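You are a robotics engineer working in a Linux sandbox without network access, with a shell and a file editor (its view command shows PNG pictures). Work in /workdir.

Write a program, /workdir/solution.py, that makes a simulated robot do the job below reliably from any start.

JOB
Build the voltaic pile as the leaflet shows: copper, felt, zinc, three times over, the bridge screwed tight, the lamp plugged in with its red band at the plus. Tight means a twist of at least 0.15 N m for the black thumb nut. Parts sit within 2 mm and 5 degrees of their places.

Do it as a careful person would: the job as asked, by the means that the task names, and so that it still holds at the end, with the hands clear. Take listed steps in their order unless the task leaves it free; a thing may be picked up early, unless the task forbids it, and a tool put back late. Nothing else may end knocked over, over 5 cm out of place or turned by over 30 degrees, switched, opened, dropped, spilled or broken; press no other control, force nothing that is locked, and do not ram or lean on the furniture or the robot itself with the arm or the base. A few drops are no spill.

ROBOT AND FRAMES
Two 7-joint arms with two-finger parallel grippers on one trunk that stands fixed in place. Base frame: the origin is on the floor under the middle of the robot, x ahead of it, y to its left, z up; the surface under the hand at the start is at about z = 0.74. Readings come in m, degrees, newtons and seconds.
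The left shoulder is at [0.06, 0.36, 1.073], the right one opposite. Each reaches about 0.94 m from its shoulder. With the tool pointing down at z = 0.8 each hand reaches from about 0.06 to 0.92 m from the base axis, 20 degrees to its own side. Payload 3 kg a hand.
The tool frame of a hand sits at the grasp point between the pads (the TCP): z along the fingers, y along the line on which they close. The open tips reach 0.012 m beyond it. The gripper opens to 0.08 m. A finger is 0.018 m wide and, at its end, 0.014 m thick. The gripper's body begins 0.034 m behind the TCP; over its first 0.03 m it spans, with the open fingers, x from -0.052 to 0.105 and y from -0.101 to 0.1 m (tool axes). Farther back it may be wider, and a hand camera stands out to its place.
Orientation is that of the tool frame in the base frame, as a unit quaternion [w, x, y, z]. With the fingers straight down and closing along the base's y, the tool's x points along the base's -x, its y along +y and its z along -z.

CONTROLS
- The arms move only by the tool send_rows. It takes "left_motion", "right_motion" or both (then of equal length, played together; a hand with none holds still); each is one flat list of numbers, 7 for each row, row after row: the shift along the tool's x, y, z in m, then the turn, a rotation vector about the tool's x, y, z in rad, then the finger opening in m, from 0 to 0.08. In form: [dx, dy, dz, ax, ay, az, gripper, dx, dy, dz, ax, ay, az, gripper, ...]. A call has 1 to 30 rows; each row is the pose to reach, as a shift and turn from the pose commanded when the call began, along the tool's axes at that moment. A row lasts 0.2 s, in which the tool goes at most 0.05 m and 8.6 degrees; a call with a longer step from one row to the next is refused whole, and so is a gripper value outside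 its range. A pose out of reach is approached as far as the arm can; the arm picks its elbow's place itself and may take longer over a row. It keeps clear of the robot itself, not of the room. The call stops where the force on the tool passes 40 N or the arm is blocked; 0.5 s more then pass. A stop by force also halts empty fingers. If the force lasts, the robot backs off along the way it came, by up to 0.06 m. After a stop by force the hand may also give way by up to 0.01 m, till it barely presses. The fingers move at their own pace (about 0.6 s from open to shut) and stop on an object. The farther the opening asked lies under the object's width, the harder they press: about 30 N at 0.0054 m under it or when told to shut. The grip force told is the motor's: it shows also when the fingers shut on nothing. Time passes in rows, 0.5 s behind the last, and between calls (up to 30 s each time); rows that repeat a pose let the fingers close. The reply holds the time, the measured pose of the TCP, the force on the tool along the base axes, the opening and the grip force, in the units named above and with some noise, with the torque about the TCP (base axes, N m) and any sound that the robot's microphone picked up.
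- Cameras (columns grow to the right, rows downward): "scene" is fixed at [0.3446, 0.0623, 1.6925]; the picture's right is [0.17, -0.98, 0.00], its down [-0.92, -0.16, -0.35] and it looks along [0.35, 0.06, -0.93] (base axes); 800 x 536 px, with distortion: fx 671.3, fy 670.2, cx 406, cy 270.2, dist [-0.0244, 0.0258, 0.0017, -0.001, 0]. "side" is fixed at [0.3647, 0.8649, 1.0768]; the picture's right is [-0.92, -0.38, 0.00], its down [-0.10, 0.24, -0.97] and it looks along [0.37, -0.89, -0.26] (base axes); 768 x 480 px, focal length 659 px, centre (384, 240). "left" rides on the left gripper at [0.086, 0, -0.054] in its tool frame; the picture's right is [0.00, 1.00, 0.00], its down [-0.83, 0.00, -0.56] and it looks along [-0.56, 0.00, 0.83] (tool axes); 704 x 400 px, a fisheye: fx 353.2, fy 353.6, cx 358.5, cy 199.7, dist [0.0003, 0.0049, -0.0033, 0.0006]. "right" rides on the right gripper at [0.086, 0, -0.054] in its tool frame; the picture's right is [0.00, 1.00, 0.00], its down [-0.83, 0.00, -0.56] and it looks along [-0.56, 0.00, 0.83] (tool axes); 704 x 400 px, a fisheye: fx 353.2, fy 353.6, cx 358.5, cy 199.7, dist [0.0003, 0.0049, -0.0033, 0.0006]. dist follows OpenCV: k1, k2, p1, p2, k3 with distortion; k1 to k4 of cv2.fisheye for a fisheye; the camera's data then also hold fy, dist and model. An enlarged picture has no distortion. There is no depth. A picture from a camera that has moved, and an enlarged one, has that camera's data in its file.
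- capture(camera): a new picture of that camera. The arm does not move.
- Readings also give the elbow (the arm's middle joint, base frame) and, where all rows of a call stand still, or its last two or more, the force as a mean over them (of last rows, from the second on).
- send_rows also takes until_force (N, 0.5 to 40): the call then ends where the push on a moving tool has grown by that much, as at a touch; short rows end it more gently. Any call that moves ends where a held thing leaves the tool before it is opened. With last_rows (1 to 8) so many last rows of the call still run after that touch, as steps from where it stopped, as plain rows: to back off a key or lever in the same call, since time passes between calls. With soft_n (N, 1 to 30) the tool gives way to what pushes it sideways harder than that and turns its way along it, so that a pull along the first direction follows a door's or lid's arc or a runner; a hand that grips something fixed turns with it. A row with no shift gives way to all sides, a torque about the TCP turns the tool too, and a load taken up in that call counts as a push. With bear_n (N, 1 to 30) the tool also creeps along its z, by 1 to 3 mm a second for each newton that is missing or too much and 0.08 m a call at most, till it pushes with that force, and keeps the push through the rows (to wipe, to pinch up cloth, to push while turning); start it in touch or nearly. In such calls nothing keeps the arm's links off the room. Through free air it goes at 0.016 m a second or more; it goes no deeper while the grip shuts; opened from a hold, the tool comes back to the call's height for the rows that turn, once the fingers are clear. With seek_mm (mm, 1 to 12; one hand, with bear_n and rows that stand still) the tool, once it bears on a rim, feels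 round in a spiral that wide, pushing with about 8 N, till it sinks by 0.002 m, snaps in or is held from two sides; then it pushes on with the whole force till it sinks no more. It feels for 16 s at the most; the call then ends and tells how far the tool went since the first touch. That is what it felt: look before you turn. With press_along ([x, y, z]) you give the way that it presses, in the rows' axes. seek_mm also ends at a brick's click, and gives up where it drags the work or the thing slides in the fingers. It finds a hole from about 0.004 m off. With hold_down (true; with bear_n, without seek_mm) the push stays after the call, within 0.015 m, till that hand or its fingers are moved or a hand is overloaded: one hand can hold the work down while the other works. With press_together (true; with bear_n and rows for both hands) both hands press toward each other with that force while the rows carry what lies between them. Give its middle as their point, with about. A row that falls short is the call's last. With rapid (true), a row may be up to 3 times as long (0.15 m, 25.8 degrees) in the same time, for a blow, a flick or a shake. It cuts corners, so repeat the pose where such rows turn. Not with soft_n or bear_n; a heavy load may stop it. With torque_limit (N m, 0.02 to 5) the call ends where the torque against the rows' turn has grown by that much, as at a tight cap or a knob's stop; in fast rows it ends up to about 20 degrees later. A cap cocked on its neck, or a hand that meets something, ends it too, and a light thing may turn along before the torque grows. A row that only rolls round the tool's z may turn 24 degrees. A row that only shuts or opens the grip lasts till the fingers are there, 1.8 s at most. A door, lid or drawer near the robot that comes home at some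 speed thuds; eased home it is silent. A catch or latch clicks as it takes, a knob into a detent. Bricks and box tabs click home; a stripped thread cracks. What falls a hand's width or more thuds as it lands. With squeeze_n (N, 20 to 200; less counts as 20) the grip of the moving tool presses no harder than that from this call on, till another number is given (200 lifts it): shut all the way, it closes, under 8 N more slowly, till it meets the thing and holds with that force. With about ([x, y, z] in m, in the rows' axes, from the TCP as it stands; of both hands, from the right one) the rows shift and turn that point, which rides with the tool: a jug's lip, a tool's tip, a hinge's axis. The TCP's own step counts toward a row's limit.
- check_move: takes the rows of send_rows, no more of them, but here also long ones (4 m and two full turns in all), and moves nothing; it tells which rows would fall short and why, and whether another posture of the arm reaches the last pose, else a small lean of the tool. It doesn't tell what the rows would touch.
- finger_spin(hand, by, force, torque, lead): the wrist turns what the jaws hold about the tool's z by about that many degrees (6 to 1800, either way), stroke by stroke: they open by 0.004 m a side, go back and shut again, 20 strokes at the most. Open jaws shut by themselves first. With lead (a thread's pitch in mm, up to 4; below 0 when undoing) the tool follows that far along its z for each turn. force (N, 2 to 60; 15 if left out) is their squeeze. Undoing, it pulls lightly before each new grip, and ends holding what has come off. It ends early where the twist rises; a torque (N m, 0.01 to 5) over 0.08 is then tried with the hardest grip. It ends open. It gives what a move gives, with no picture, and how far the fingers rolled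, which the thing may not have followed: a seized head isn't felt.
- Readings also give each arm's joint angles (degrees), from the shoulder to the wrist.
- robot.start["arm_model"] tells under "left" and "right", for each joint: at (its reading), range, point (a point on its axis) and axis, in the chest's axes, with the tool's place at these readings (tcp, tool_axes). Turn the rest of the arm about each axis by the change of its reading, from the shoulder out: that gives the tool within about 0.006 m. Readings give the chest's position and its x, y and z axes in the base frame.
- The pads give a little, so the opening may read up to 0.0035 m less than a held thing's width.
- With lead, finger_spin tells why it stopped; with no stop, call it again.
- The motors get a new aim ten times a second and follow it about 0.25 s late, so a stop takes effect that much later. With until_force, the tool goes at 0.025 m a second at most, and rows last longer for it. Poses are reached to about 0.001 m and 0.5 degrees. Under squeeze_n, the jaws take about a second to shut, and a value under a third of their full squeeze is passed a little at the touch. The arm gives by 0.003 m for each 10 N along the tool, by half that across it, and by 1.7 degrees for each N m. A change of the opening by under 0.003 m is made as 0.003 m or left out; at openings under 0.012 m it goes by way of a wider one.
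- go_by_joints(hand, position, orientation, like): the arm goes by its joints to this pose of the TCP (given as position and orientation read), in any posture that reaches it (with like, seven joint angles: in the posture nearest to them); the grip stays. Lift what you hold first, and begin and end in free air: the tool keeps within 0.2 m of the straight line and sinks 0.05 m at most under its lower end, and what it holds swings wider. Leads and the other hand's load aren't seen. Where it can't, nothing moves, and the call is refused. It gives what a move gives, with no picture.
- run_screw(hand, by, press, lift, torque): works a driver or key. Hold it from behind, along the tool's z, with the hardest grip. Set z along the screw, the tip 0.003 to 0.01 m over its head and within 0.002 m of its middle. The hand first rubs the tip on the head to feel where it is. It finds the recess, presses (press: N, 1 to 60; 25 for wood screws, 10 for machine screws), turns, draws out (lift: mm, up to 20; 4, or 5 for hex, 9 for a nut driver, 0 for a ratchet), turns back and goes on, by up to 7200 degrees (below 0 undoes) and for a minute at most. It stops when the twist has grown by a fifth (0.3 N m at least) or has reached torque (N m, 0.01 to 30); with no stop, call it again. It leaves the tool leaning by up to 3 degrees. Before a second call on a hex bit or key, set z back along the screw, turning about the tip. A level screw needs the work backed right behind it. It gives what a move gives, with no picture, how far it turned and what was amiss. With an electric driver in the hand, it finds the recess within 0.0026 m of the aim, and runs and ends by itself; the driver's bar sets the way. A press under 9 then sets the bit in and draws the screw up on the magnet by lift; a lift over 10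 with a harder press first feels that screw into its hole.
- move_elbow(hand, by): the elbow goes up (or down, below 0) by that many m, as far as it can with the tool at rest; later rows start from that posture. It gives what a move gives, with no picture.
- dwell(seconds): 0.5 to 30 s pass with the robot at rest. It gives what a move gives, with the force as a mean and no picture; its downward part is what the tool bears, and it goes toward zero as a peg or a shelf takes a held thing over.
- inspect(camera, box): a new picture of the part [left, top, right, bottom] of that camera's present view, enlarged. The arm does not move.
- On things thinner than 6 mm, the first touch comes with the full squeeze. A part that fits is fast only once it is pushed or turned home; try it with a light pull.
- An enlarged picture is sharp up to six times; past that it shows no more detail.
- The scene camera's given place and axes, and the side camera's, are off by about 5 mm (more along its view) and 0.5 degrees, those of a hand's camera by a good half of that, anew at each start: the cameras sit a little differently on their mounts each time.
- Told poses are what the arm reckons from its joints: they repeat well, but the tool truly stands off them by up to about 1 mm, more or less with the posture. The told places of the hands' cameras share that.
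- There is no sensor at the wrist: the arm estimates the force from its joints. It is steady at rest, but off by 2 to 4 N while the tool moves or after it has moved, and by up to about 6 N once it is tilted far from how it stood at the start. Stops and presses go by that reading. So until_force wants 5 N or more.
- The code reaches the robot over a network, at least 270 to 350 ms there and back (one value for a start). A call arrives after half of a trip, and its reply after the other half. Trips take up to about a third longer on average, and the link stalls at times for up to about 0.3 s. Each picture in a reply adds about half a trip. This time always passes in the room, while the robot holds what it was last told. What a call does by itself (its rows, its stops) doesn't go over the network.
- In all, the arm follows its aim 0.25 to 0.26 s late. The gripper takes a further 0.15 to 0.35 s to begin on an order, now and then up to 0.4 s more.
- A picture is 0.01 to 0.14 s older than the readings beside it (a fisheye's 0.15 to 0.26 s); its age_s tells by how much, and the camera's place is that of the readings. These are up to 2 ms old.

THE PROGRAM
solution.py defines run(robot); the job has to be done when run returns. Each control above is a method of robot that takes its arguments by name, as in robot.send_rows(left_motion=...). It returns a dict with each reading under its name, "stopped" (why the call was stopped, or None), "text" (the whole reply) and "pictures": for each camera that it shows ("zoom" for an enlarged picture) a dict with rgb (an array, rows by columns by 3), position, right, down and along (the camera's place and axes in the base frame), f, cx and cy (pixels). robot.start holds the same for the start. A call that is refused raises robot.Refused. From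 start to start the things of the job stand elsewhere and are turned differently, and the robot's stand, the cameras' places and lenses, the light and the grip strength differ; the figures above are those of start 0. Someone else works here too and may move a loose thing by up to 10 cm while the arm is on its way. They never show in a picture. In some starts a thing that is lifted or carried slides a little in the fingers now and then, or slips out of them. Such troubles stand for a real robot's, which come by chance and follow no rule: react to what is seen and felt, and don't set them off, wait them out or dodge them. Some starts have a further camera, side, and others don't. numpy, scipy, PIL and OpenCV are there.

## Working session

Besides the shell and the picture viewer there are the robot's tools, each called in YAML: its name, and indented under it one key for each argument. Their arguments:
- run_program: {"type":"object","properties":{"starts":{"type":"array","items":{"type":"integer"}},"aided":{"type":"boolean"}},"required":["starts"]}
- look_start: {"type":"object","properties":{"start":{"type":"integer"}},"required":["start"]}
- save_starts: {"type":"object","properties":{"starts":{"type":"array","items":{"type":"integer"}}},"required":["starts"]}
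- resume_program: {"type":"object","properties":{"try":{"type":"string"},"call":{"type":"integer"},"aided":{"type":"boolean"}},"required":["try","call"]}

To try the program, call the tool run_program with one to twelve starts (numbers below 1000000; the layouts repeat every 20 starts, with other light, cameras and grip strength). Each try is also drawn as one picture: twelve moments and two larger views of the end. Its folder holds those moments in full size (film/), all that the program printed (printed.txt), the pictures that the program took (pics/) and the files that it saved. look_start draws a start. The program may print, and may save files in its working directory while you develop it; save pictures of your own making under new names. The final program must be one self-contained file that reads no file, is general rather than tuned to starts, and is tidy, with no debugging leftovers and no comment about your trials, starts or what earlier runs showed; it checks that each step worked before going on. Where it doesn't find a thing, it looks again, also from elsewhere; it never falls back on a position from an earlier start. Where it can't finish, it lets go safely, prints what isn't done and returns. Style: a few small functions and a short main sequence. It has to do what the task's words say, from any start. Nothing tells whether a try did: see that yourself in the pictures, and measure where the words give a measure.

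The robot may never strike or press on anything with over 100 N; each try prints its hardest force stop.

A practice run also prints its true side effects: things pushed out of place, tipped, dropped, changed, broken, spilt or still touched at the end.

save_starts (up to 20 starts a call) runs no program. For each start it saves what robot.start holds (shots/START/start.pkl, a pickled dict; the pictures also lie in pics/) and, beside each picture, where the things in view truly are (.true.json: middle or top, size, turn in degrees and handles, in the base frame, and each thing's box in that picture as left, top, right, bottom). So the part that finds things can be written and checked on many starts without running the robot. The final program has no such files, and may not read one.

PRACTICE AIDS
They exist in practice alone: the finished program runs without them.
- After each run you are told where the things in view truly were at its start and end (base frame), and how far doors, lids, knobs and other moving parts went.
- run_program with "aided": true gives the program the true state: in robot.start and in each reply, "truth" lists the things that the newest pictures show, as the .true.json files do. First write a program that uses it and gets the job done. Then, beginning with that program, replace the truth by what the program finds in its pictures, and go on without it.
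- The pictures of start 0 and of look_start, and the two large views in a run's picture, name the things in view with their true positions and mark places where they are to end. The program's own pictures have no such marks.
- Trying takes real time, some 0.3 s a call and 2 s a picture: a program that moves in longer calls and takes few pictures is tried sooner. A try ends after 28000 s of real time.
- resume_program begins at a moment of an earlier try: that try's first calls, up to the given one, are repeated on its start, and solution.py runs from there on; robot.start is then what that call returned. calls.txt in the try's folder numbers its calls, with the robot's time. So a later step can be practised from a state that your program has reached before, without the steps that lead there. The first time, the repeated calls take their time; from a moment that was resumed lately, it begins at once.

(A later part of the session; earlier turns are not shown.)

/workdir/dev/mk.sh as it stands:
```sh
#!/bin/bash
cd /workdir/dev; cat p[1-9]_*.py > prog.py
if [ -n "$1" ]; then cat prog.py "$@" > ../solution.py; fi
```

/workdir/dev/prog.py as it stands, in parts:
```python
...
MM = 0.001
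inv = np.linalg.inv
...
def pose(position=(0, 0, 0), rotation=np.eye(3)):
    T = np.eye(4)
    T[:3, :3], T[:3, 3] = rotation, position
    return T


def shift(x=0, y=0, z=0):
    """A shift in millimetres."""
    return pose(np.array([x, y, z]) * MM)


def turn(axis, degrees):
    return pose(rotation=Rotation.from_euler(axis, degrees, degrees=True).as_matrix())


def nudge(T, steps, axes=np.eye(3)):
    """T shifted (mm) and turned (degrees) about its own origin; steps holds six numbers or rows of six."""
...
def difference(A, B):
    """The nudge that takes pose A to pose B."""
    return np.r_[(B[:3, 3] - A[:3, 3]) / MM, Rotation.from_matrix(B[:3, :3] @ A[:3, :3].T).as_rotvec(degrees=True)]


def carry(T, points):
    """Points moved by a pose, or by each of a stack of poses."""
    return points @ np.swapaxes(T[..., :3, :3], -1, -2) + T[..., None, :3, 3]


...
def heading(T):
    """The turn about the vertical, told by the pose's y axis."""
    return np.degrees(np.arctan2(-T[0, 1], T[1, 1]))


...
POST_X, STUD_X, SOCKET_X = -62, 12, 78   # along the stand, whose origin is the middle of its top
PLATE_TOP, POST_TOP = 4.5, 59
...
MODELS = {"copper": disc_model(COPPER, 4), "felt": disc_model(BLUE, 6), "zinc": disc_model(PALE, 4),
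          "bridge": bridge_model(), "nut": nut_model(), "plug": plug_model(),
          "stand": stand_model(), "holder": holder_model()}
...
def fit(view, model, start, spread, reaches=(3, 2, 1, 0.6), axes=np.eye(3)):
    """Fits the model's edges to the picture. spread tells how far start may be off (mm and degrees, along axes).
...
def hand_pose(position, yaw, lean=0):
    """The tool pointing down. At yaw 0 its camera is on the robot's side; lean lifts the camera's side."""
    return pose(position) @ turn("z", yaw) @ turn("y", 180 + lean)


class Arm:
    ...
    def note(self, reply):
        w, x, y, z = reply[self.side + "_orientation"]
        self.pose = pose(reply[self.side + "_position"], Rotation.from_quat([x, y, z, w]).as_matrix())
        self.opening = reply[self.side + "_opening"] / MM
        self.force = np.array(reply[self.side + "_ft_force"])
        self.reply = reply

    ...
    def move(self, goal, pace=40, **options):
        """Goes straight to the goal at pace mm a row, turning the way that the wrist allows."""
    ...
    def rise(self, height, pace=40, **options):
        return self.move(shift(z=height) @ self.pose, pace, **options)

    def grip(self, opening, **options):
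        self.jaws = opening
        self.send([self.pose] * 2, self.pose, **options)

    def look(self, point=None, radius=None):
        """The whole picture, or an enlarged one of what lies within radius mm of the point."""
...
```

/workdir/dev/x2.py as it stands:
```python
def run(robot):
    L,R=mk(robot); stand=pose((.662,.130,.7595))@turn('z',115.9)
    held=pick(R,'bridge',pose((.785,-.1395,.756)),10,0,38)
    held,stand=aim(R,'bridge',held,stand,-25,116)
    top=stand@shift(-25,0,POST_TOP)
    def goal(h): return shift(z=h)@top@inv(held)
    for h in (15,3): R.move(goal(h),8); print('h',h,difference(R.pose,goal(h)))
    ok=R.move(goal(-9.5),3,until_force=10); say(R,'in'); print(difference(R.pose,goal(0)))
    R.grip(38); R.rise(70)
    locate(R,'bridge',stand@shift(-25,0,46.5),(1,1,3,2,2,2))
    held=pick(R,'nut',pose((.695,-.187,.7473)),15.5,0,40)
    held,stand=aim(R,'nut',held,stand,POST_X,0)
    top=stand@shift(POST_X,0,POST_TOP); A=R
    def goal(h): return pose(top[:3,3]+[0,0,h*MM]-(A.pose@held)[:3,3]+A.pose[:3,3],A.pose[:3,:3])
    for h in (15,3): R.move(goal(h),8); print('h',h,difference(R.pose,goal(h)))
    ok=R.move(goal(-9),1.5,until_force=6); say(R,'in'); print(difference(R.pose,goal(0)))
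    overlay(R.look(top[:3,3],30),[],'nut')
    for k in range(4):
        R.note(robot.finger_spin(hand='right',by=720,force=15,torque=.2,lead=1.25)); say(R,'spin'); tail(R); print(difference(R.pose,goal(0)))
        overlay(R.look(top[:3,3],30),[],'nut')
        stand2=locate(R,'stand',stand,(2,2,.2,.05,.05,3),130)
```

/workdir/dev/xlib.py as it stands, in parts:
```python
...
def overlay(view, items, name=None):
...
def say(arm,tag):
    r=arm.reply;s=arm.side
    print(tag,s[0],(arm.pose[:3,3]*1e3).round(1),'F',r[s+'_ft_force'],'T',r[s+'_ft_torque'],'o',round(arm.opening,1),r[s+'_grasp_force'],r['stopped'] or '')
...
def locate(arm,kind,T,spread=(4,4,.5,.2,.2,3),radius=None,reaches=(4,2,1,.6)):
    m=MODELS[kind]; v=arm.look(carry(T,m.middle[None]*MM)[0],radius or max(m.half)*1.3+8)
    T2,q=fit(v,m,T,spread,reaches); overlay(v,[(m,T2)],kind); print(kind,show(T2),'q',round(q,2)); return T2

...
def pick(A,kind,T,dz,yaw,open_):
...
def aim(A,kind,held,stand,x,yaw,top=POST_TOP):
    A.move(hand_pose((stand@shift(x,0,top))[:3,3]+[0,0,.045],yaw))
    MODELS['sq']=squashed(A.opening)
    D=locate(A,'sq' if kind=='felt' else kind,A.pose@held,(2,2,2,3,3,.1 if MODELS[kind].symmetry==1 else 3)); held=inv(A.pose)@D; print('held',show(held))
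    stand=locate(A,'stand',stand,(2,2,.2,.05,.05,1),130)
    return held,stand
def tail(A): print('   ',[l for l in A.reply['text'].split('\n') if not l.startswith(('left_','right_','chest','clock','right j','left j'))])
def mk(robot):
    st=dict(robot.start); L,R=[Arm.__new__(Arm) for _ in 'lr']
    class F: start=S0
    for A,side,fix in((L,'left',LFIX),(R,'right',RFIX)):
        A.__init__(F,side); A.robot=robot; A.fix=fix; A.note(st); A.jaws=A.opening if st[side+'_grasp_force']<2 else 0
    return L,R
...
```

resume_program:
  try: "014_start0"
  call: 156
  aided: true

```text
start 0: the program ran to its end; ended at 430 s after 44 calls; force stops 0; side effects: none; picture: runs/015_start0/film.png
truly, at the start (base frame, m): pile stand middle [0.664, 0.131, 0.78], turned 117.0 degrees; copper disc middle [0.812, 0.395, 0.759], turned -87.0 degrees; felt disc middle [0.669, 0.388, 0.76], turned -87.0 degrees; zinc disc middle [0.663, -0.072, 0.759], turned -90.0 degrees; copper disc middle [0.672, 0.312, 0.759], turned -87.0 degrees; felt disc middle [0.807, -0.072, 0.76], turned -90.0 degrees; zinc disc middle [0.744, 0.316, 0.759], turned -87.0 degrees; copper disc middle [0.735, -0.072, 0.759], turned -90.0 degrees; felt disc middle [0.816, 0.319, 0.76], turned -87.0 degrees; zinc disc middle [0.74, 0.392, 0.759], turned -87.0 degrees; brass bridge middle [0.785, -0.14, 0.759], turned 0.0 degrees; black thumb nut middle [0.778, -0.191, 0.755], turned 160.0 degrees; black thumb nut middle [0.695, -0.187, 0.755], turned -34.0 degrees; lamp plug middle [0.599, -0.166, 0.75], turned 176.0 degrees; fittings board middle [0.735, -0.125, 0.753], turned -90.0 degrees; disc board middle [0.742, 0.354, 0.75], turned -87.0 degrees
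truly, at the end (base frame, m): pile stand middle [0.662, 0.13, 0.78], turned 116.0 degrees; copper disc middle [0.689, 0.074, 0.795], turned -87.0 degrees; felt disc middle [0.689, 0.074, 0.786], turned -88.0 degrees; zinc disc middle [0.689, 0.074, 0.777], turned -91.0 degrees; copper disc middle [0.689, 0.074, 0.781], turned -88.0 degrees; felt disc middle [0.688, 0.075, 0.772], turned -91.0 degrees; zinc disc middle [0.689, 0.074, 0.791], turned -87.0 degrees; copper disc middle [0.688, 0.075, 0.767], turned -91.0 degrees; felt disc middle [0.688, 0.074, 0.799], turned -88.0 degrees; zinc disc middle [0.688, 0.074, 0.804], turned -88.0 degrees; brass bridge middle [0.672, 0.107, 0.809], turned 116.0 degrees; black thumb nut middle [0.778, -0.19, 0.755], turned 160.0 degrees; black thumb nut middle [0.695, -0.186, 0.755], turned -34.0 degrees; lamp plug middle [0.599, -0.166, 0.75], turned 176.0 degrees; fittings board middle [0.735, -0.124, 0.753], turned -90.0 degrees; voltaic pile leaflet middle [0.985, 0.023, 0.873], turned -94.0 degrees
bridge [ 785.41 -139.31  755.36] yaw 0.13 tilt [0.09 0.01] q 0.92
shut r [ 786.  -139.4  765.2] F [-0.3, -1.0, -0.8] T [0.16, 0.14, -0.1] o 21.4 30.0 
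bridge [673.7  107.84 853.31] yaw 116.10 tilt [ 0.26 -0.33] q 0.8
held [ 0.13 -0.62  9.89] yaw 0.15 tilt [0.48 0.01]
stand [661.84 129.95 759.66] yaw 115.94 tilt [ 0.01 -0.  ] q 0.7
h 15 [-0.56  0.09  0.34 -0.09  0.14  0.35]
h 3 [ 0.54  0.19 -0.56 -0.15  0.04 -0.16]
in r [671.8 107.4 820. ] F [-1.0, -0.3, 3.5] T [0.06, 0.14, 0.08] o 21.4 30.1 
[ 0.34 -0.01  8.54  0.01  0.08 -0.16]
bridge [671.87 108.14 804.44] yaw 116.31 tilt [-0.44 -0.26] q 0.84
nut [ 695.06 -186.13  747.41] yaw -0.00 tilt [0.03 0.04] q 0.88
shut r [ 695.3 -185.8  778.6] F [0.0, -0.2, 0.3] T [0.12, 0.21, -0.02] o 0.0 18.5 
nut [698.71  75.49 825.39] yaw -0.06 tilt [ 2.29 -2.94] q 0.15
held [-9.31  1.25 39.7 ] yaw 0.06 tilt [-2.29 -3.17]
stand [661.78 130.   759.54] yaw 115.91 tilt [ 0.01 -0.02] q 0.73
h 15 [-0.33  0.03  0.42  0.    0.    0.  ]
h 3 [-0.03 -0.07 -0.28  0.    0.    0.  ]
in r [679.7  72.9 849.4] F [-1.0, -0.5, 1.3] T [0.09, 0.16, 0.05] o 0.0 18.5 
[-0.13  0.23  8.82  0.    0.    0.  ]
spin r [679.7  72.9 849.4] F [-0.8, -0.7, 1.3] T [0.1, 0.17, 0.06] o 0.0 18.0 the jaws are shut, and hold nothing
    ['fingers rolled: 0.0', 'strokes: 0', 'stopped: the jaws are shut, and hold nothing']
[-0.13  0.23  8.82  0.    0.    0.  ]
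stand [661.61 130.1  759.39] yaw 115.89 tilt [ 0.02 -0.03] q 0.58
spin r [679.7  72.9 849.4] F [-1.0, -0.7, 1.3] T [0.11, 0.15, 0.05] o 0.0 18.4 the jaws are shut, and hold nothing
    ['fingers rolled: 0.0', 'strokes: 0', 'stopped: the jaws are shut, and hold nothing']
[-0.13  0.23  8.82  0.    0.    0.  ]
stand [661.63 130.07 759.4 ] yaw 115.89 tilt [ 0.02 -0.03] q 0.58
spin r [679.7  72.9 849.4] F [-0.9, -0.7, 1.3] T [0.11, 0.16, 0.05] o 0.0 18.1 the jaws are shut, and hold nothing
    ['fingers rolled: 0.0', 'strokes: 0', 'stopped: the jaws are shut, and hold nothing']
[-0.13  0.23  8.82  0.    0.    0.  ]
stand [661.61 130.11 759.41] yaw 115.90 tilt [ 0.02 -0.02] q 0.59
spin r [679.7  72.9 849.4] F [-1.1, -0.8, 1.2] T [0.12, 0.15, 0.06] o 0.0 18.5 the jaws are shut, and hold nothing
    ['fingers rolled: 0.0', 'strokes: 0', 'stopped: the jaws are shut, and hold nothing']
[-0.13  0.23  8.82  0.    0.    0.  ]
stand [661.63 130.09 759.4 ] yaw 115.90 tilt [ 0.02 -0.02] q 0.59
```

```bash
cd /workdir/dev; sed -n 157,180p ../runs/015*/calls.txt | tr '\n' ';'; python3 - <<'E'
s=open('x2.py').read()
i=s.index("    held=pick(R,'bridge'"); j=s.index("    held=pick(R,'nut'")
s=s[:i]+s[j:]
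s=s.replace("15.5,0,40","15.5,90,40").replace("POST_X,0)\n","POST_X,20)\n")
open('x2.py','w').write(s)
E
./mk.sh xlib.py x2.py
```

```text
157 356.1 s send_rows;158 358.1 s send_rows;159 358.4 s inspect;160 360.7 s send_rows;161 363.4 s send_rows;162 365.0 s send_rows;163 367.6 s send_rows;164 369.9 s send_rows;165 374.4 s send_rows;166 374.8 s inspect;167 375.3 s inspect;168 377.7 s send_rows;169 379.8 s send_rows;170 382.4 s send_rows;171 384.0 s send_rows;172 386.0 s send_rows;173 386.4 s inspect;174 391.0 s send_rows;175 393.1 s send_rows;176 393.4 s inspect;177 395.5 s send_rows;178 396.8 s send_rows;179 398.7 s send_rows;180 401.3 s send_rows;
```

resume_program:
  try: "015_start0"
  call: 173
  aided: true

```text
start 0: the program ran to its end; ended at 620 s after 27 calls; force stops 0; side effects: none; picture: runs/016_start0/film.png
truly, at the start (base frame, m): pile stand middle [0.664, 0.131, 0.78], turned 117.0 degrees; copper disc middle [0.812, 0.395, 0.759], turned -87.0 degrees; felt disc middle [0.669, 0.388, 0.76], turned -87.0 degrees; zinc disc middle [0.663, -0.072, 0.759], turned -90.0 degrees; copper disc middle [0.672, 0.312, 0.759], turned -87.0 degrees; felt disc middle [0.807, -0.072, 0.76], turned -90.0 degrees; zinc disc middle [0.744, 0.316, 0.759], turned -87.0 degrees; copper disc middle [0.735, -0.072, 0.759], turned -90.0 degrees; felt disc middle [0.816, 0.319, 0.76], turned -87.0 degrees; zinc disc middle [0.74, 0.392, 0.759], turned -87.0 degrees; brass bridge middle [0.785, -0.14, 0.759], turned 0.0 degrees; black thumb nut middle [0.778, -0.191, 0.755], turned 160.0 degrees; black thumb nut middle [0.695, -0.187, 0.755], turned -34.0 degrees; lamp plug middle [0.599, -0.166, 0.75], turned 176.0 degrees; fittings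 board middle [0.735, -0.125, 0.753], turned -90.0 degrees; disc board middle [0.742, 0.354, 0.75], turned -87.0 degrees
truly, at the end (base frame, m): pile stand middle [0.661, 0.129, 0.78], turned 115.0 degrees; copper disc middle [0.688, 0.073, 0.794], turned -87.0 degrees; felt disc middle [0.687, 0.073, 0.785], turned -88.0 degrees; zinc disc middle [0.688, 0.073, 0.777], turned -91.0 degrees; copper disc middle [0.688, 0.073, 0.78], turned -88.0 degrees; felt disc middle [0.687, 0.073, 0.772], turned -91.0 degrees; zinc disc middle [0.687, 0.073, 0.79], turned -87.0 degrees; copper disc middle [0.687, 0.073, 0.767], turned -91.0 degrees; felt disc middle [0.687, 0.073, 0.799], turned -88.0 degrees; zinc disc middle [0.688, 0.073, 0.804], turned -88.0 degrees; brass bridge middle [0.672, 0.106, 0.809], turned 116.0 degrees; black thumb nut middle [0.778, -0.191, 0.755], turned 160.0 degrees; black thumb nut middle [0.687, 0.073, 0.817], turned -79.0 degrees; lamp plug middle [0.599, -0.166, 0.75], turned 176.0 degrees; fittings board middle [0.735, -0.125, 0.753], turned -90.0 degrees; voltaic pile leaflet middle [0.985, 0.023, 0.873], turned -94.0 degrees
nut [ 695.39 -186.37  747.59] yaw 90.00 tilt [-0.   -0.01] q 0.98
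shut r [ 695.8 -186.1  763. ] F [-0.5, 0.0, 0.8] T [0.12, 0.18, -0.06] o 24.8 30.1 
nut [687.69  73.83 848.09] yaw 20.09 tilt [-0.05  0.64] q 0.93
held [ 0.56  0.3  14.61] yaw -0.16 tilt [-0.13  0.39]
stand [661.52 130.13 759.56] yaw 115.89 tilt [ 0.01 -0.03] q 0.6
h 15 [-0.48 -0.21 -0.07  0.    0.    0.  ]
h 3 [-0.28  0.09 -0.37  0.    0.    0.  ]
in r [688.9  74.2 831.8] F [0.0, -1.1, 1.3] T [0.12, 0.33, 0.04] o 24.7 30.6 stopped in row 5 (right hand): the force on the tool changed by as much as was asked; the commanded pose now lies on the row's line, as far along as the tool got
[0.32 0.09 1.33 0.   0.   0.  ]
spin r [687.6  73.4 829.5] F [-0.5, 0.2, -0.5] T [0.26, 0.14, -0.06] o 38.9 0.0 
    ['fingers rolled: 720.0', 'strokes: 6']
[1.73 0.91 3.63 0.   0.   0.  ]
stand [661.59 129.55 759.54] yaw 115.68 tilt [ 0.01 -0.04] q 0.5
spin r [688.1  73.2 827.4] F [-1.6, -0.3, -0.9] T [0.14, 0.12, -0.11] o 38.8 0.1 
    ['fingers rolled: 720.0', 'strokes: 6']
[1.35 1.13 5.72 0.   0.   0.  ]
stand [661.24 129.28 759.68] yaw 115.52 tilt [ 0.01 -0.04] q 0.46
spin r [687.1  72.3 825. ] F [0.1, -0.4, -0.5] T [0.08, 0.34, -0.05] o 38.5 0.1 the twist at the wrist rose to the torque asked for
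    ['fingers rolled: 642.0', 'strokes: 7', 'stopped: the twist at the wrist rose to the torque asked for']
[2.16 2.79 8.11 0.   0.   0.  ]
stand [660.93 128.83 759.61] yaw 115.29 tilt [ 0.02 -0.04] q 0.47
spin r [687.8  74.6 825.6] F [-1.8, -1.9, 0.3] T [0.31, 0.01, 0.02] o 38.8 0.1 the twist at the wrist rose to the torque asked for
    ['fingers rolled: 186.0', 'strokes: 5', 'stopped: the twist at the wrist rose to the torque asked for']
[1.56 0.42 7.51 0.   0.   0.  ]
stand [661.38 128.49 759.59] yaw 115.38 tilt [ 0.02 -0.03] q 0.52
```

```bash
cd /workdir/dev; python3 tools.py 016 '' 4 400
```

```text
(no output)
```

View /workdir/v/a.png

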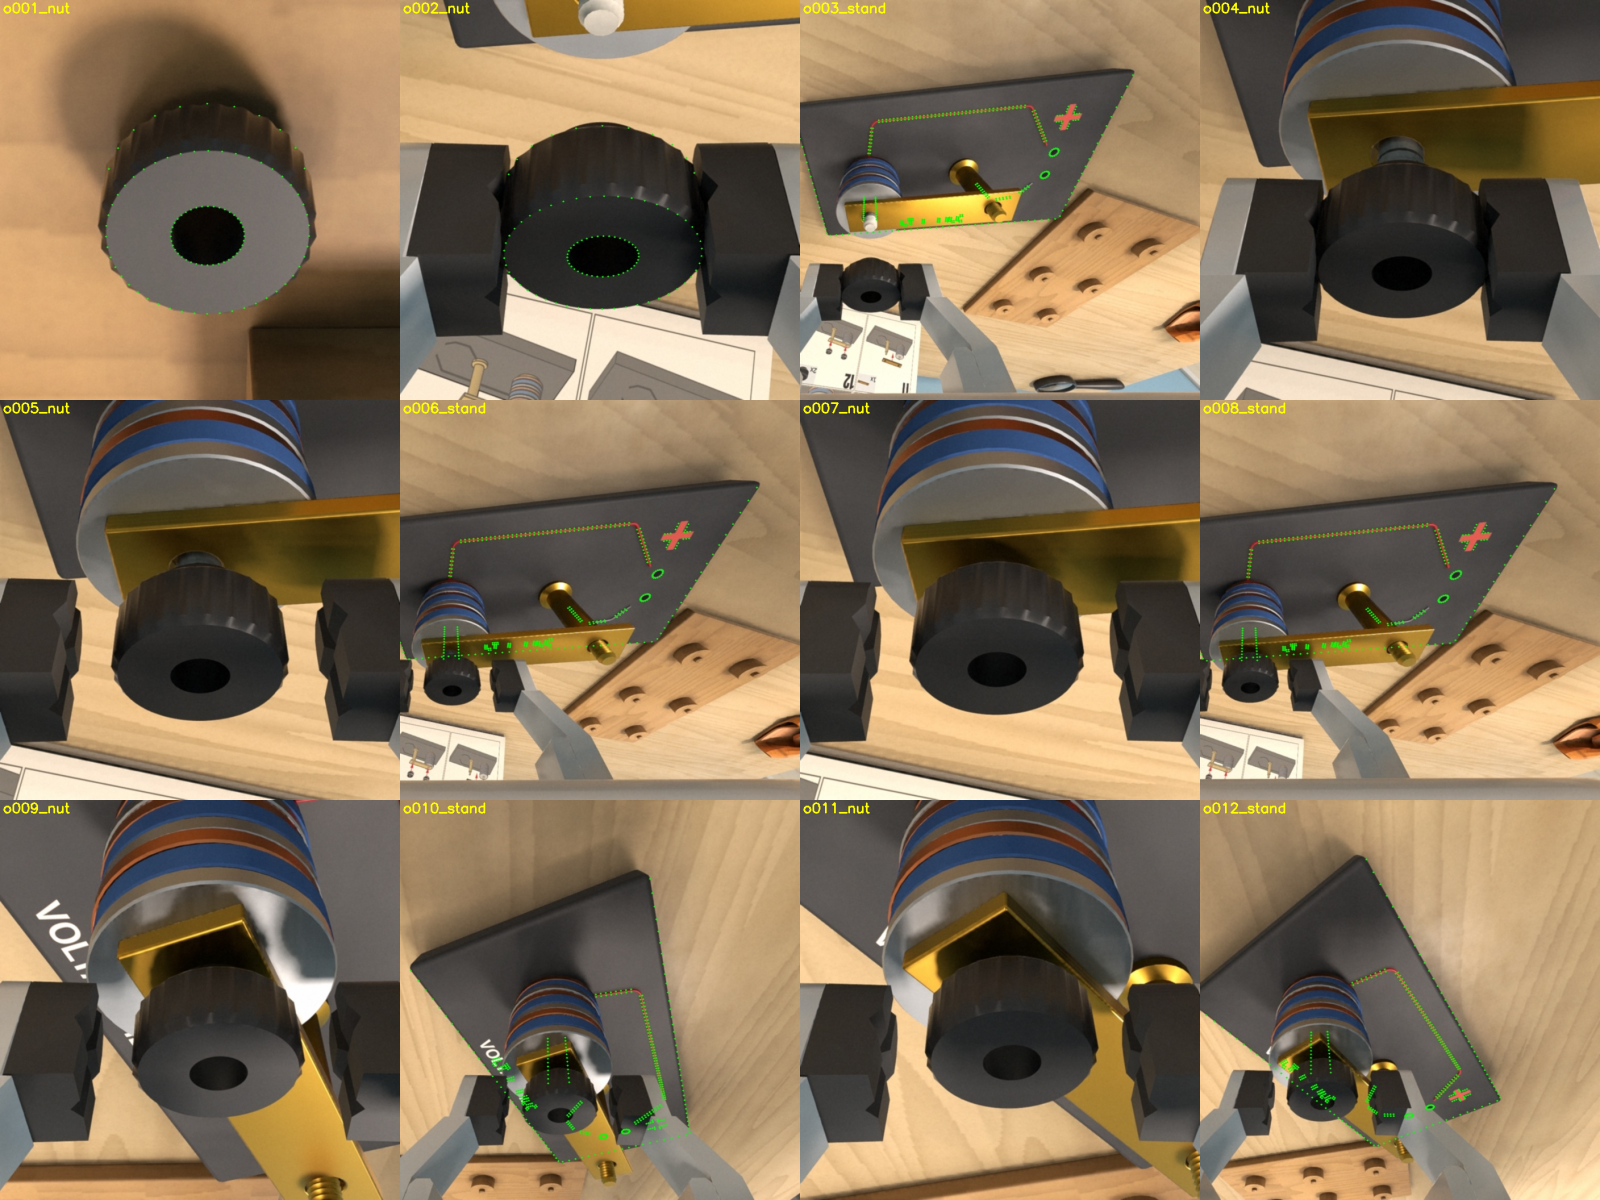

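```bash
cd /workdir/dev; cat >> xlib.py <<'E'
def tr(robot,*names,cam='scene'):
    t=robot.capture(camera=cam).get('truth') or []
    t=t['things'] if isinstance(t,dict) else t
    print('  TR',[(x['name'][-5:],x['centre'],x['yaw'],x.get('tilt')) for x in t if any(n in x['name'] for n in names) and x['centre'][2]>(.76 if 'nut' in x['name'] else 0)])
E
cat > x3.py <<'E'
def run(robot):
    L,R=mk(robot)
    tr(robot,'nut','stand',cam='right')
    for tq in (.15,.2,.3,.3,.4,.5,.7,1.0):
        R.note(robot.finger_spin(hand='right',by=240,force=15,torque=tq,lead=1.25)); say(R,f'spin{tq}'); tail(R)
        tr(robot,'nut','stand',cam='right')
E
./mk.sh xlib.py x3.py; tail -1 ../runs/016*/calls.txt
```

```text
200 619.4 s inspect
```

resume_program:
  try: "016_start0"
  call: 200
  aided: true

```text
start 0: the program ran to its end; ended at 813 s after 17 calls; force stops 0; side effects: none; picture: runs/017_start0/film.png
truly, at the start (base frame, m): pile stand middle [0.664, 0.131, 0.78], turned 117.0 degrees; copper disc middle [0.812, 0.395, 0.759], turned -87.0 degrees; felt disc middle [0.669, 0.388, 0.76], turned -87.0 degrees; zinc disc middle [0.663, -0.072, 0.759], turned -90.0 degrees; copper disc middle [0.672, 0.312, 0.759], turned -87.0 degrees; felt disc middle [0.807, -0.072, 0.76], turned -90.0 degrees; zinc disc middle [0.744, 0.316, 0.759], turned -87.0 degrees; copper disc middle [0.735, -0.072, 0.759], turned -90.0 degrees; felt disc middle [0.816, 0.319, 0.76], turned -87.0 degrees; zinc disc middle [0.74, 0.392, 0.759], turned -87.0 degrees; brass bridge middle [0.785, -0.14, 0.759], turned 0.0 degrees; black thumb nut middle [0.778, -0.191, 0.755], turned 160.0 degrees; black thumb nut middle [0.695, -0.187, 0.755], turned -34.0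 degrees; lamp plug middle [0.599, -0.166, 0.75], turned 176.0 degrees; fittings board middle [0.735, -0.125, 0.753], turned -90.0 degrees; disc board middle [0.742, 0.354, 0.75], turned -87.0 degrees
truly, at the end (base frame, m): pile stand middle [0.66, 0.129, 0.78], turned 115.0 degrees; copper disc middle [0.687, 0.073, 0.794], turned -88.0 degrees; felt disc middle [0.686, 0.072, 0.785], turned -89.0 degrees; zinc disc middle [0.687, 0.072, 0.777], turned -93.0 degrees; copper disc middle [0.687, 0.073, 0.78], turned -89.0 degrees; felt disc middle [0.686, 0.073, 0.772], turned -92.0 degrees; zinc disc middle [0.686, 0.073, 0.79], turned -88.0 degrees; copper disc middle [0.686, 0.073, 0.767], turned -92.0 degrees; felt disc middle [0.686, 0.073, 0.799], turned -89.0 degrees; zinc disc middle [0.687, 0.073, 0.804], turned -89.0 degrees; brass bridge middle [0.672, 0.106, 0.809], turned 115.0 degrees; black thumb nut middle [0.778, -0.191, 0.755], turned 160.0 degrees; black thumb nut middle [0.686, 0.072, 0.817], turned -127.0 degrees; lamp plug middle [0.599, -0.166, 0.75], turned 176.0 degrees; fittings board middle [0.735, -0.125, 0.753], turned -90.0 degrees; voltaic pile leaflet middle [0.985, 0.023, 0.873], turned -94.0 degrees
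  TR [('stand', [0.661, 0.129, 0.78], 115.0, 0), ('b nut', [0.687, 0.073, 0.817], -79.0, 0)]
spin0.15 r [687.9  74.4 825.5] F [-0.2, -0.9, 0.7] T [0.23, 0.09, 0.1] o 38.8 0.0 the twist at the wrist rose to the torque asked for
    ['fingers rolled: 2.0', 'strokes: 2', 'stopped: the twist at the wrist rose to the torque asked for']
  TR [('stand', [0.661, 0.129, 0.78], 115.0, 0), ('b nut', [0.687, 0.073, 0.818], -76.0, 0)]
spin0.2 r [688.1  73.7 825.7] F [-1.0, 0.4, 0.2] T [0.1, 0.23, 0.07] o 38.6 0.1 the twist at the wrist rose to the torque asked for
    ['fingers rolled: 16.0', 'strokes: 2', 'stopped: the twist at the wrist rose to the torque asked for']
  TR [('stand', [0.661, 0.129, 0.78], 115.0, 0), ('b nut', [0.687, 0.073, 0.817], -79.0, 0)]
spin0.3 r [687.   72.5 825.7] F [-0.9, -0.1, 0.6] T [0.01, 0.2, -0.08] o 38.5 0.1 the twist at the wrist rose to the torque asked for
    ['fingers rolled: 165.0', 'strokes: 5', 'stopped: the twist at the wrist rose to the torque asked for']
  TR [('stand', [0.661, 0.129, 0.78], 115.0, 0), ('b nut', [0.687, 0.073, 0.817], -103.0, 0)]
spin0.3 r [686.8  71.9 825.2] F [-0.7, 0.2, 0.6] T [0.13, 0.03, 0.05] o 38.5 0.1 it turns too hard, or the strokes slip, at about 0.27 N m
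    ['fingers rolled: 170.0', 'strokes: 4', 'stopped: it turns too hard, or the strokes slip, at about 0.27 N m']
  TR [('stand', [0.661, 0.129, 0.78], 115.0, 0), ('b nut', [0.687, 0.073, 0.817], -107.0, 0)]
spin0.4 r [686.9  73.3 825.4] F [-0.9, -1.3, -0.4] T [0.3, 0.08, 0.01] o 38.5 0.0 it turns too hard, or the strokes slip, at about 0.32 N m
    ['fingers rolled: 200.0', 'strokes: 4', 'stopped: it turns too hard, or the strokes slip, at about 0.32 N m']
  TR [('stand', [0.66, 0.129, 0.78], 115.0, 0), ('b nut', [0.686, 0.072, 0.817], -116.0, 0)]
spin0.5 r [687.8  73.2 825.3] F [-0.6, -1.3, -0.3] T [0.34, 0.08, 0.08] o 38.8 0.1 
    ['fingers rolled: 240.0', 'strokes: 3']
  TR [('stand', [0.66, 0.129, 0.78], 115.0, 0), ('b nut', [0.686, 0.072, 0.817], -120.0, 0)]
spin0.7 r [686.9  71.5 825.2] F [-0.8, -0.4, -0.1] T [0.11, 0.26, -0.11] o 38.8 0.0 
    ['fingers rolled: 240.0', 'strokes: 2']
  TR [('stand', [0.66, 0.129, 0.78], 115.0, 0), ('b nut', [0.686, 0.073, 0.817], -123.0, 0)]
spin1.0 r [686.8  73.2 825.2] F [0.6, -0.8, 0.2] T [0.12, 0.15, 0.1] o 38.8 0.1 
    ['fingers rolled: 240.0', 'strokes: 3']
  TR [('stand', [0.66, 0.129, 0.78], 115.0, 0), ('b nut', [0.686, 0.072, 0.817], -127.0, 0)]
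```

```bash
cd /workdir/dev; cat > x2.py <<'E'
def run(robot):
    L,R=mk(robot); stand=pose((.6605,.1285,.7595))@turn('z',115.2); first=R.pose.copy()
    R.rise(90)
    held=pick(R,'nut',pose((.778,-.191,.7473)),15.5,90,40)
    held,stand=aim(R,'nut',held,stand,STUD_X,20)
    top=stand@shift(STUD_X,0,POST_TOP); A=R
    def goal(h): return pose(top[:3,3]+[0,0,h*MM]-(A.pose@held)[:3,3]+A.pose[:3,3],A.pose[:3,:3])
    for h in (15,3): R.move(goal(h),8); print('h',h,difference(R.pose,goal(h)))
    ok=R.move(goal(-9),1.5,until_force=6); say(R,'in'); print(difference(R.pose,goal(0)))
    for k in range(3):
        R.note(robot.finger_spin(hand='right',by=1800,force=15,torque=.25,lead=1.25)); say(R,'spin'); tail(R); print(difference(R.pose,goal(0)))
        tr(robot,'nut','stand',cam='right')
    R.jaws=40; R.rise(40)
    N=stand@shift(POST_X,0,50)
    R.move(hand_pose(N[:3,3]+[0,0,.06],20)); N=locate(R,'nut',N,(2,2,2,.2,.2,.1))
    R.move(hand_pose(N[:3,3]+[0,0,.0155],20),5,until_force=8)
    for k in range(2):
        R.note(robot.finger_spin(hand='right',by=1800,force=15,torque=.25,lead=1.25)); say(R,'spin'); tail(R); tr(robot,'nut','stand',cam='right')
    R.rise(90)
E
./mk.sh xlib.py x2.py; tail -1 ../runs/017*/calls.txt
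```

```text
217 813.1 s capture
```

resume_program:
  try: "017_start0"
  call: 207
  aided: true

```text
start 0: the program ran to its end; ended at 936 s after 30 calls; force stops 0; side effects: none; picture: runs/018_start0/film.png
truly, at the start (base frame, m): pile stand middle [0.664, 0.131, 0.78], turned 117.0 degrees; copper disc middle [0.812, 0.395, 0.759], turned -87.0 degrees; felt disc middle [0.669, 0.388, 0.76], turned -87.0 degrees; zinc disc middle [0.663, -0.072, 0.759], turned -90.0 degrees; copper disc middle [0.672, 0.312, 0.759], turned -87.0 degrees; felt disc middle [0.807, -0.072, 0.76], turned -90.0 degrees; zinc disc middle [0.744, 0.316, 0.759], turned -87.0 degrees; copper disc middle [0.735, -0.072, 0.759], turned -90.0 degrees; felt disc middle [0.816, 0.319, 0.76], turned -87.0 degrees; zinc disc middle [0.74, 0.392, 0.759], turned -87.0 degrees; brass bridge middle [0.785, -0.14, 0.759], turned 0.0 degrees; black thumb nut middle [0.778, -0.191, 0.755], turned 160.0 degrees; black thumb nut middle [0.695, -0.187, 0.755], turned -34.0 degrees; lamp plug middle [0.599, -0.166, 0.75], turned 176.0 degrees; fittings board middle [0.735, -0.125, 0.753], turned -90.0 degrees; disc board middle [0.742, 0.354, 0.75], turned -87.0 degrees
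truly, at the end (base frame, m): pile stand middle [0.659, 0.128, 0.78], turned 115.0 degrees; copper disc middle [0.686, 0.072, 0.794], turned -87.0 degrees; felt disc middle [0.685, 0.072, 0.785], turned -89.0 degrees; zinc disc middle [0.686, 0.072, 0.777], turned -92.0 degrees; copper disc middle [0.686, 0.073, 0.78], turned -89.0 degrees; felt disc middle [0.685, 0.073, 0.772], turned -92.0 degrees; zinc disc middle [0.685, 0.073, 0.79], turned -87.0 degrees; copper disc middle [0.685, 0.073, 0.767], turned -92.0 degrees; felt disc middle [0.685, 0.072, 0.799], turned -88.0 degrees; zinc disc middle [0.686, 0.073, 0.804], turned -88.0 degrees; brass bridge middle [0.67, 0.105, 0.809], turned 116.0 degrees; black thumb nut middle [0.654, 0.139, 0.818], turned -119.0 degrees; black thumb nut middle [0.685, 0.072, 0.817], turned -111.0 degrees; lamp plug middle [0.599, -0.166, 0.75], turned 176.0 degrees; fittings board middle [0.735, -0.125, 0.753], turned -90.0 degrees; voltaic pile leaflet middle [0.985, 0.023, 0.873], turned -94.0 degrees
-190.25  747.49] yaw 90.00 tilt [ 0.02 -0.02] q 0.95
shut r [ 778.4 -189.7  762.6] F [0.5, 0.1, 0.2] T [0.16, 0.29, 0.02] o 24.7 30.1 
nut [653.68 138.9  849.86] yaw 20.21 tilt [-1.25  2.89] q 0.95
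held [ 0.72 -0.12 15.14] yaw -0.18 tilt [0.03 3.35]
stand [660.74 129.15 759.43] yaw 115.21 tilt [-0.   -0.01] q 0.71
h 15 [ 0.14  0.53 -0.42  0.    0.    0.  ]
h 3 [0.14 0.23 0.08 0.   0.   0.  ]
in r [656.3 140.  833. ] F [-0.4, -0.3, 1.4] T [-0.03, 0.17, -0.09] o 24.5 30.2 stopped in row 4 (right hand): the force on the tool changed by as much as was asked; the commanded pose now lies on the row's line, as far along as the tool got
[-0.02  0.3   0.58  0.    0.    0.  ]
spin r [653.9 140.2 829.9] F [-0.7, 0.1, -0.3] T [0.21, 0.12, -0.02] o 38.8 0.1 
    ['fingers rolled: 990.0', 'strokes: 7']
[ 1.95 -0.93  3.68  0.    0.    0.  ]
  TR [('stand', [0.66, 0.129, 0.78], 115.0, 0), ('b nut', [0.655, 0.14, 0.822], -180.0, 0), ('b nut', [0.687, 0.073, 0.817], -103.0, 0)]
spin r [654.3 139.5 826.7] F [-0.2, -0.4, 0.4] T [0.22, 0.09, -0.01] o 38.8 0.1 
    ['fingers rolled: 900.0', 'strokes: 6']
[ 1.51 -0.13  6.88  0.    0.    0.  ]
  TR [('stand', [0.66, 0.129, 0.78], 116.0, 0), ('b nut', [0.654, 0.14, 0.819], 2.0, 0), ('b nut', [0.686, 0.073, 0.817], -103.0, 0)]
spin r [653.8 139.5 826.3] F [-0.7, -0.4, 0.7] T [0.01, 0.17, -0.02] o 38.6 0.0 the twist at the wrist rose to the torque asked for
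    ['fingers rolled: 109.0', 'strokes: 3', 'stopped: the twist at the wrist rose to the torque asked for']
[2.33 0.65 7.29 0.   0.   0.  ]
  TR [('stand', [0.66, 0.129, 0.78], 116.0, 0), ('b nut', [0.654, 0.14, 0.818], -119.0, 0), ('b nut', [0.686, 0.073, 0.817], -103.0, 0)]
nut [687.06  73.32 809.22] yaw 115.21 tilt [ 0.   -0.05] q 0.88
spin r [685.3  73.1 825.5] F [-0.5, 0.2, 0.3] T [0.07, 0.02, 0.05] o 39.5 0.1 the twist at the wrist rose to the torque asked for
    ['fingers rolled: 95.0', 'strokes: 4', 'stopped: the twist at the wrist rose to the torque asked for']
  TR [('stand', [0.659, 0.128, 0.78], 115.0, 0), ('b nut', [0.654, 0.139, 0.818], -119.0, 0), ('b nut', [0.686, 0.072, 0.817], -109.0, 0)]
spin r [685.4  71.8 825.4] F [-0.7, -0.4, 0.1] T [0.11, 0.06, -0.11] o 38.3 0.0 the twist at the wrist rose to the torque asked for
    ['fingers rolled: 220.0', 'strokes: 4', 'stopped: the twist at the wrist rose to the torque asked for']
  TR [('stand', [0.659, 0.128, 0.78], 115.0, 0), ('b nut', [0.654, 0.139, 0.818], -119.0, 0), ('b nut', [0.685, 0.072, 0.817], -111.0, 0)]
```

```bash
cd /workdir/dev; cat > x2.py <<'E'
def inhand(A,held):
    D=locate(A,'plug',A.pose@held,(2,2,2,4,4,4),reaches=(3,2,1,.6)); h=inv(A.pose)@D; print('  moved in hand',difference(held,h)); return h
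def run(robot):
    L,R=mk(robot); stand=pose((.6597,.1285,.7595))@turn('z',115.2)
    P=nudge(pose((.5954,-.175,.7497),Rotation.from_matrix(np.array([[0,.9,.44],[0,-.44,.9],[1,0,0]])).as_matrix()),[-.7,.35,-.6,-.1,.2,-1.8])
    c=carry(P,np.array([[0,0,.011]]))[0]; yaw=heading(P)+180; print(yaw)
    R.jaws=52; R.move(hand_pose(c+[0,0,.15],yaw)); R.move(hand_pose(c+[0,0,.075],yaw))
    P=locate(R,'plug',P,(3,3,3,5,5,5)); c=carry(P,np.array([[0,0,.011]]))[0]
    G=hand_pose([*c[:2],.7615],heading(P)+180)
    R.move(shift(z=25)@G); R.move(G,5,until_force=8); R.grip(0); say(R,'shut'); held=inv(R.pose)@P
    R.rise(20,5); R.rise(80); held=inhand(R,held)
    led=(R.pose@held)[:3,2]; d=135+90-np.degrees(np.arctan2(led[1],led[0]))-90
    G=turn('z',d)@R.pose; G[:3,3]=.47,-.15,.86; R.move(G); held=inhand(R,held)
    h=(R.pose@held)[2,3]-.7393-.01045
    R.move(shift(z=-h*1e3+10)@R.pose); R.rise(-10,3,until_force=6); say(R,'laid'); P=R.pose@held
    R.grip(52); R.rise(75); P=locate(R,'plug',P,(3,3,1,2,2,5))
    led=P[:3,2]; yaw=np.degrees(np.arctan2(led[1],led[0])); print('yaw',yaw)
    c=carry(P,np.array([[0,0,.014]]))[0]; G=hand_pose([*c[:2],.7393+.0165],yaw,48)
    R.move(shift(z=60)@G); say(R,'lean'); print(R.reply['right_joint angles'],R.reply['right_elbow']); P=locate(R,'plug',P,(3,3,3,2,2,5))
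    c=carry(P,np.array([[0,0,.014]]))[0]; G=hand_pose([*c[:2],P[2,3]+.006],yaw,48)
    R.move(shift(z=25)@G); R.move(G,5,until_force=8); R.grip(0); say(R,'shut'); held=inv(R.pose)@P
    R.rise(20,5); R.rise(100); held=inhand(R,held)
    H=pose((.6675,-.1443,.7645))@turn('z',90)
    if (H@inv(held))[1,1]*0+abs(heading(H@inv(held))-90)>45: H=H@turn('z',180)
    R.move(shift(z=140)@H@inv(held)); say(R,'up'); print(R.reply['right_joint angles'],R.reply['right_elbow'])
    R.move(shift(z=65)@H@inv(held)); held=inhand(R,held); H=locate(R,'holder',H,(3,3,1,.1,.1,2))
    for h in (30,17): R.move(shift(z=h)@H@inv(held),8); print(difference(R.pose,shift(z=h)@H@inv(held)))
    R.move(shift(z=4)@H@inv(held),3,until_force=8); say(R,'in'); overlay(R.look(H[:3,3],40),[],'in')
    R.grip(52); R.rise(80); say(R,'out')
    R.move(hand_pose(H[:3,3]+[0,0,.085],90)); P=locate(R,'plug',H,(3,3,3,5,5,5)); print(difference(H,P))
E
./mk.sh xlib.py x2.py; tail -1 ../runs/018*/calls.txt
```

```text
237 935.5 s send_rows
```

resume_program:
  try: "018_start0"
  call: 237
  aided: true

```text
start 0: the program ran to its end; ended at 1005 s after 36 calls; force stops 0; side effects: none; picture: runs/019_start0/film.png
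truly, at the start (base frame, m): pile stand middle [0.664, 0.131, 0.78], turned 117.0 degrees; copper disc middle [0.812, 0.395, 0.759], turned -87.0 degrees; felt disc middle [0.669, 0.388, 0.76], turned -87.0 degrees; zinc disc middle [0.663, -0.072, 0.759], turned -90.0 degrees; copper disc middle [0.672, 0.312, 0.759], turned -87.0 degrees; felt disc middle [0.807, -0.072, 0.76], turned -90.0 degrees; zinc disc middle [0.744, 0.316, 0.759], turned -87.0 degrees; copper disc middle [0.735, -0.072, 0.759], turned -90.0 degrees; felt disc middle [0.816, 0.319, 0.76], turned -87.0 degrees; zinc disc middle [0.74, 0.392, 0.759], turned -87.0 degrees; brass bridge middle [0.785, -0.14, 0.759], turned 0.0 degrees; black thumb nut middle [0.778, -0.191, 0.755], turned 160.0 degrees; black thumb nut middle [0.695, -0.187, 0.755], turned -34.0 degrees; lamp plug middle [0.599, -0.166, 0.75], turned 176.0 degrees; fittings board middle [0.735, -0.125, 0.753], turned -90.0 degrees; disc board middle [0.742, 0.354, 0.75], turned -87.0 degrees
truly, at the end (base frame, m): pile stand middle [0.659, 0.128, 0.78], turned 115.0 degrees; copper disc middle [0.686, 0.072, 0.794], turned -87.0 degrees; felt disc middle [0.685, 0.072, 0.785], turned -89.0 degrees; zinc disc middle [0.686, 0.072, 0.777], turned -92.0 degrees; copper disc middle [0.686, 0.073, 0.78], turned -89.0 degrees; felt disc middle [0.685, 0.073, 0.772], turned -92.0 degrees; zinc disc middle [0.685, 0.073, 0.79], turned -87.0 degrees; copper disc middle [0.685, 0.073, 0.767], turned -92.0 degrees; felt disc middle [0.685, 0.072, 0.799], turned -88.0 degrees; zinc disc middle [0.686, 0.073, 0.804], turned -88.0 degrees; brass bridge middle [0.67, 0.105, 0.809], turned 116.0 degrees; black thumb nut middle [0.654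, 0.139, 0.818], turned -119.0 degrees; black thumb nut middle [0.685, 0.072, 0.817], turned -111.0 degrees; lamp plug middle [0.667, -0.144, 0.776], turned -91.0 degrees; fittings board middle [0.735, -0.125, 0.753], turned -90.0 degrees; voltaic pile leaflet middle [0.985, 0.023, 0.873], turned -94.0 degrees
62.14629382985407
plug [ 594.68 -174.52  749.39] yaw -117.98 tilt [26.88 50.59] q 0.9
shut r [ 600.3 -164.5  761.7] F [-0.2, -0.6, 0.3] T [0.2, 0.22, 0.1] o 35.2 30.1 
plug [ 594.91 -174.66  848.77] yaw -118.04 tilt [26.94 50.57] q 0.83
  moved in hand [-0.09 -0.67  0.32  0.   -0.2   0.06]
plug [ 479.54 -158.29  847.47] yaw -44.74 tilt [-40.69  40.33] q 0.86
  moved in hand [ 0.48 -0.5  -0.23  0.17  0.13  0.02]
laid r [ 470.  -150.7  762.4] F [0.8, 0.3, 1.6] T [0.17, 0.19, 0.24] o 35.2 30.1 
plug [ 479.02 -158.93  749.05] yaw -44.65 tilt [-40.76  40.26] q 0.86
yaw 135.3572515127581
lean r [ 470.  -149.   815.8] F [1.2, -0.4, 0.5] T [0.21, 0.47, 0.08] o 52.2 0.0 
[30.6, 20.4, 8.9, 138.9, -79.1, 52.1, -27.3] [0.2139, -0.2542, 1.3409]
plug [ 479.63 -159.    749.31] yaw -44.55 tilt [-40.84  40.2 ] q 0.9
shut r [ 469.5 -148.6  755.1] F [0.6, -0.3, 1.3] T [0.33, 0.11, 0.07] o 35.5 30.3 
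plug [ 480.08 -159.46  868.43] yaw -43.84 tilt [-41.31  39.7 ] q 0.84
  moved in hand [-0.13 -0.85  0.42 -0.66 -0.38 -1.77]
up r [ 667.1 -150.2  920.1] F [-1.4, -0.4, -0.1] T [0.09, 0.04, 0.08] o 35.5 30.2 
[-13.7, 28.2, 27.9, 111.9, 43.9, 42.1, -110.1] [0.2769, -0.373, 1.3171]
plug [ 667.25 -144.72  828.98] yaw -91.48 tilt [0.56 0.19] q 0.86
  moved in hand [ 0.67 -0.13 -0.09  0.57  0.56  1.66]
holder [ 667.43 -143.61  764.53] yaw -90.01 tilt [0.02 0.  ] q 0.96
[-0.62 -0.16 -0.47  0.12 -0.09  0.09]
[ 0.18  0.34  0.23  0.12 -0.09  0.09]
in r [ 666.2 -148.9  783.6] F [0.1, 0.4, 0.5] T [-0.17, 0.19, 0.1] o 35.5 30.4 
out r [ 666.4 -148.7  863.8] F [0.1, 0.2, 0.0] T [-0.11, 0.1, 0.11] o 51.5 0.2 
plug [ 667.12 -143.91  764.63] yaw -91.19 tilt [-0.7  -0.43] q 0.75
[-0.31 -0.3   0.1   0.44 -0.72 -1.18]
```

```bash
cd /workdir/dev; python3 tools.py 019 '' 5 330
```

```text
(no output)
```

View /workdir/v/a.png

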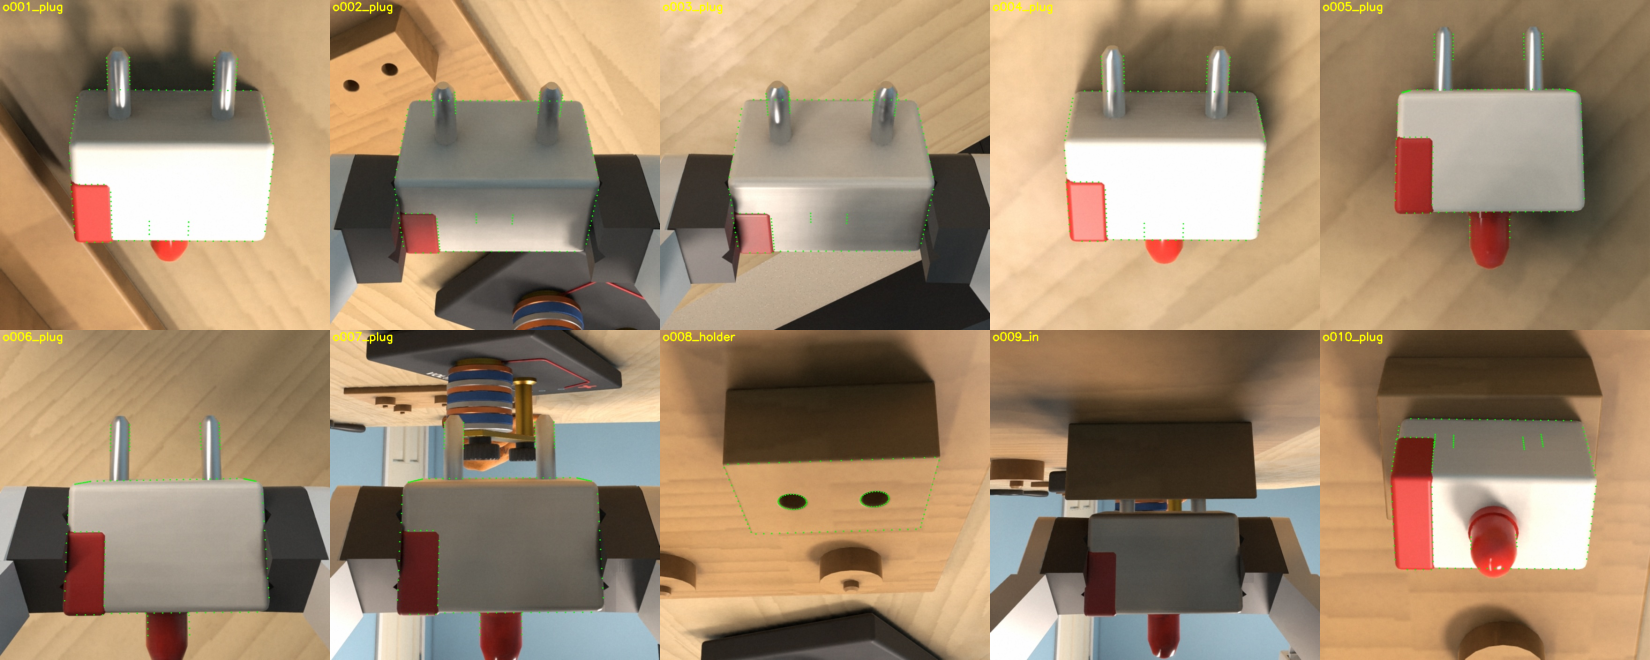

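```bash
cd /workdir/dev; cat > x3.py <<'E'
def inhand(A,held):
    v=A.look(carry(A.pose@held,np.array([[0,0,.011]]))[0],32)
    D,q=fit(v,MODELS['plug'],A.pose@held,(2,.7,2,.5,4,.5),axes=A.pose[:3,:3]); overlay(v,[(MODELS['plug'],D)],'plug'); h=inv(A.pose)@D; print('  moved in hand',q,difference(held,h)); return h
def run(robot):
    L,R=mk(robot); stand=pose((.6597,.1285,.7595))@turn('z',115.2)
    P=pose((.66712,-.14391,.7646))@turn('z',-91.2)
    R.jaws=50; R.move(hand_pose(P[:3,3]+[0,0,.085],0)); R.move(hand_pose(P[:3,3]+[0,0,.085],-91)); P=locate(R,'plug',P,(3,3,3,5,5,5))
    G=hand_pose(P[:3,3]+[0,0,.019],heading(P)); R.move(shift(z=25)@G); R.move(G,5,until_force=8); R.grip(0); say(R,'shut'); held=inv(R.pose)@P
    R.rise(20,5,until_force=8); R.rise(120); held=inhand(R,held)
    H=stand@shift(78,0,0)
    R.move(shift(z=140)@H@inv(held)); R.move(shift(z=45)@H@inv(held)); say(R,'over'); print(R.reply['right_joint angles'],difference(R.pose,shift(z=45)@H@inv(held)))
    held=inhand(R,held); stand=locate(R,'stand',stand,(2,2,.2,.05,.05,1),130); H=stand@shift(78,0,0)
    for h in (28,17): R.move(shift(z=h)@H@inv(held),8); print(difference(R.pose,shift(z=h)@H@inv(held)))
    for f in (6,10,16,25,32):
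        R.move(shift(z=-10)@H@inv(held),2,until_force=f); say(R,f'in{f}'); tail(R); print(difference(R.pose,H@inv(held))); held=inhand(R,held); print(difference(R.pose,H@inv(held)))
    R.grip(50); R.rise(70); P=locate(R,'plug',H,(3,3,3,5,5,5)); print(difference(H,P))
    R.rise(100); R.move(hand_pose((.4,-.5,1.0),0))
E
./mk.sh xlib.py x3.py; tail -1 ../runs/019*/calls.txt
```

```text
273 1004.8 s inspect
```

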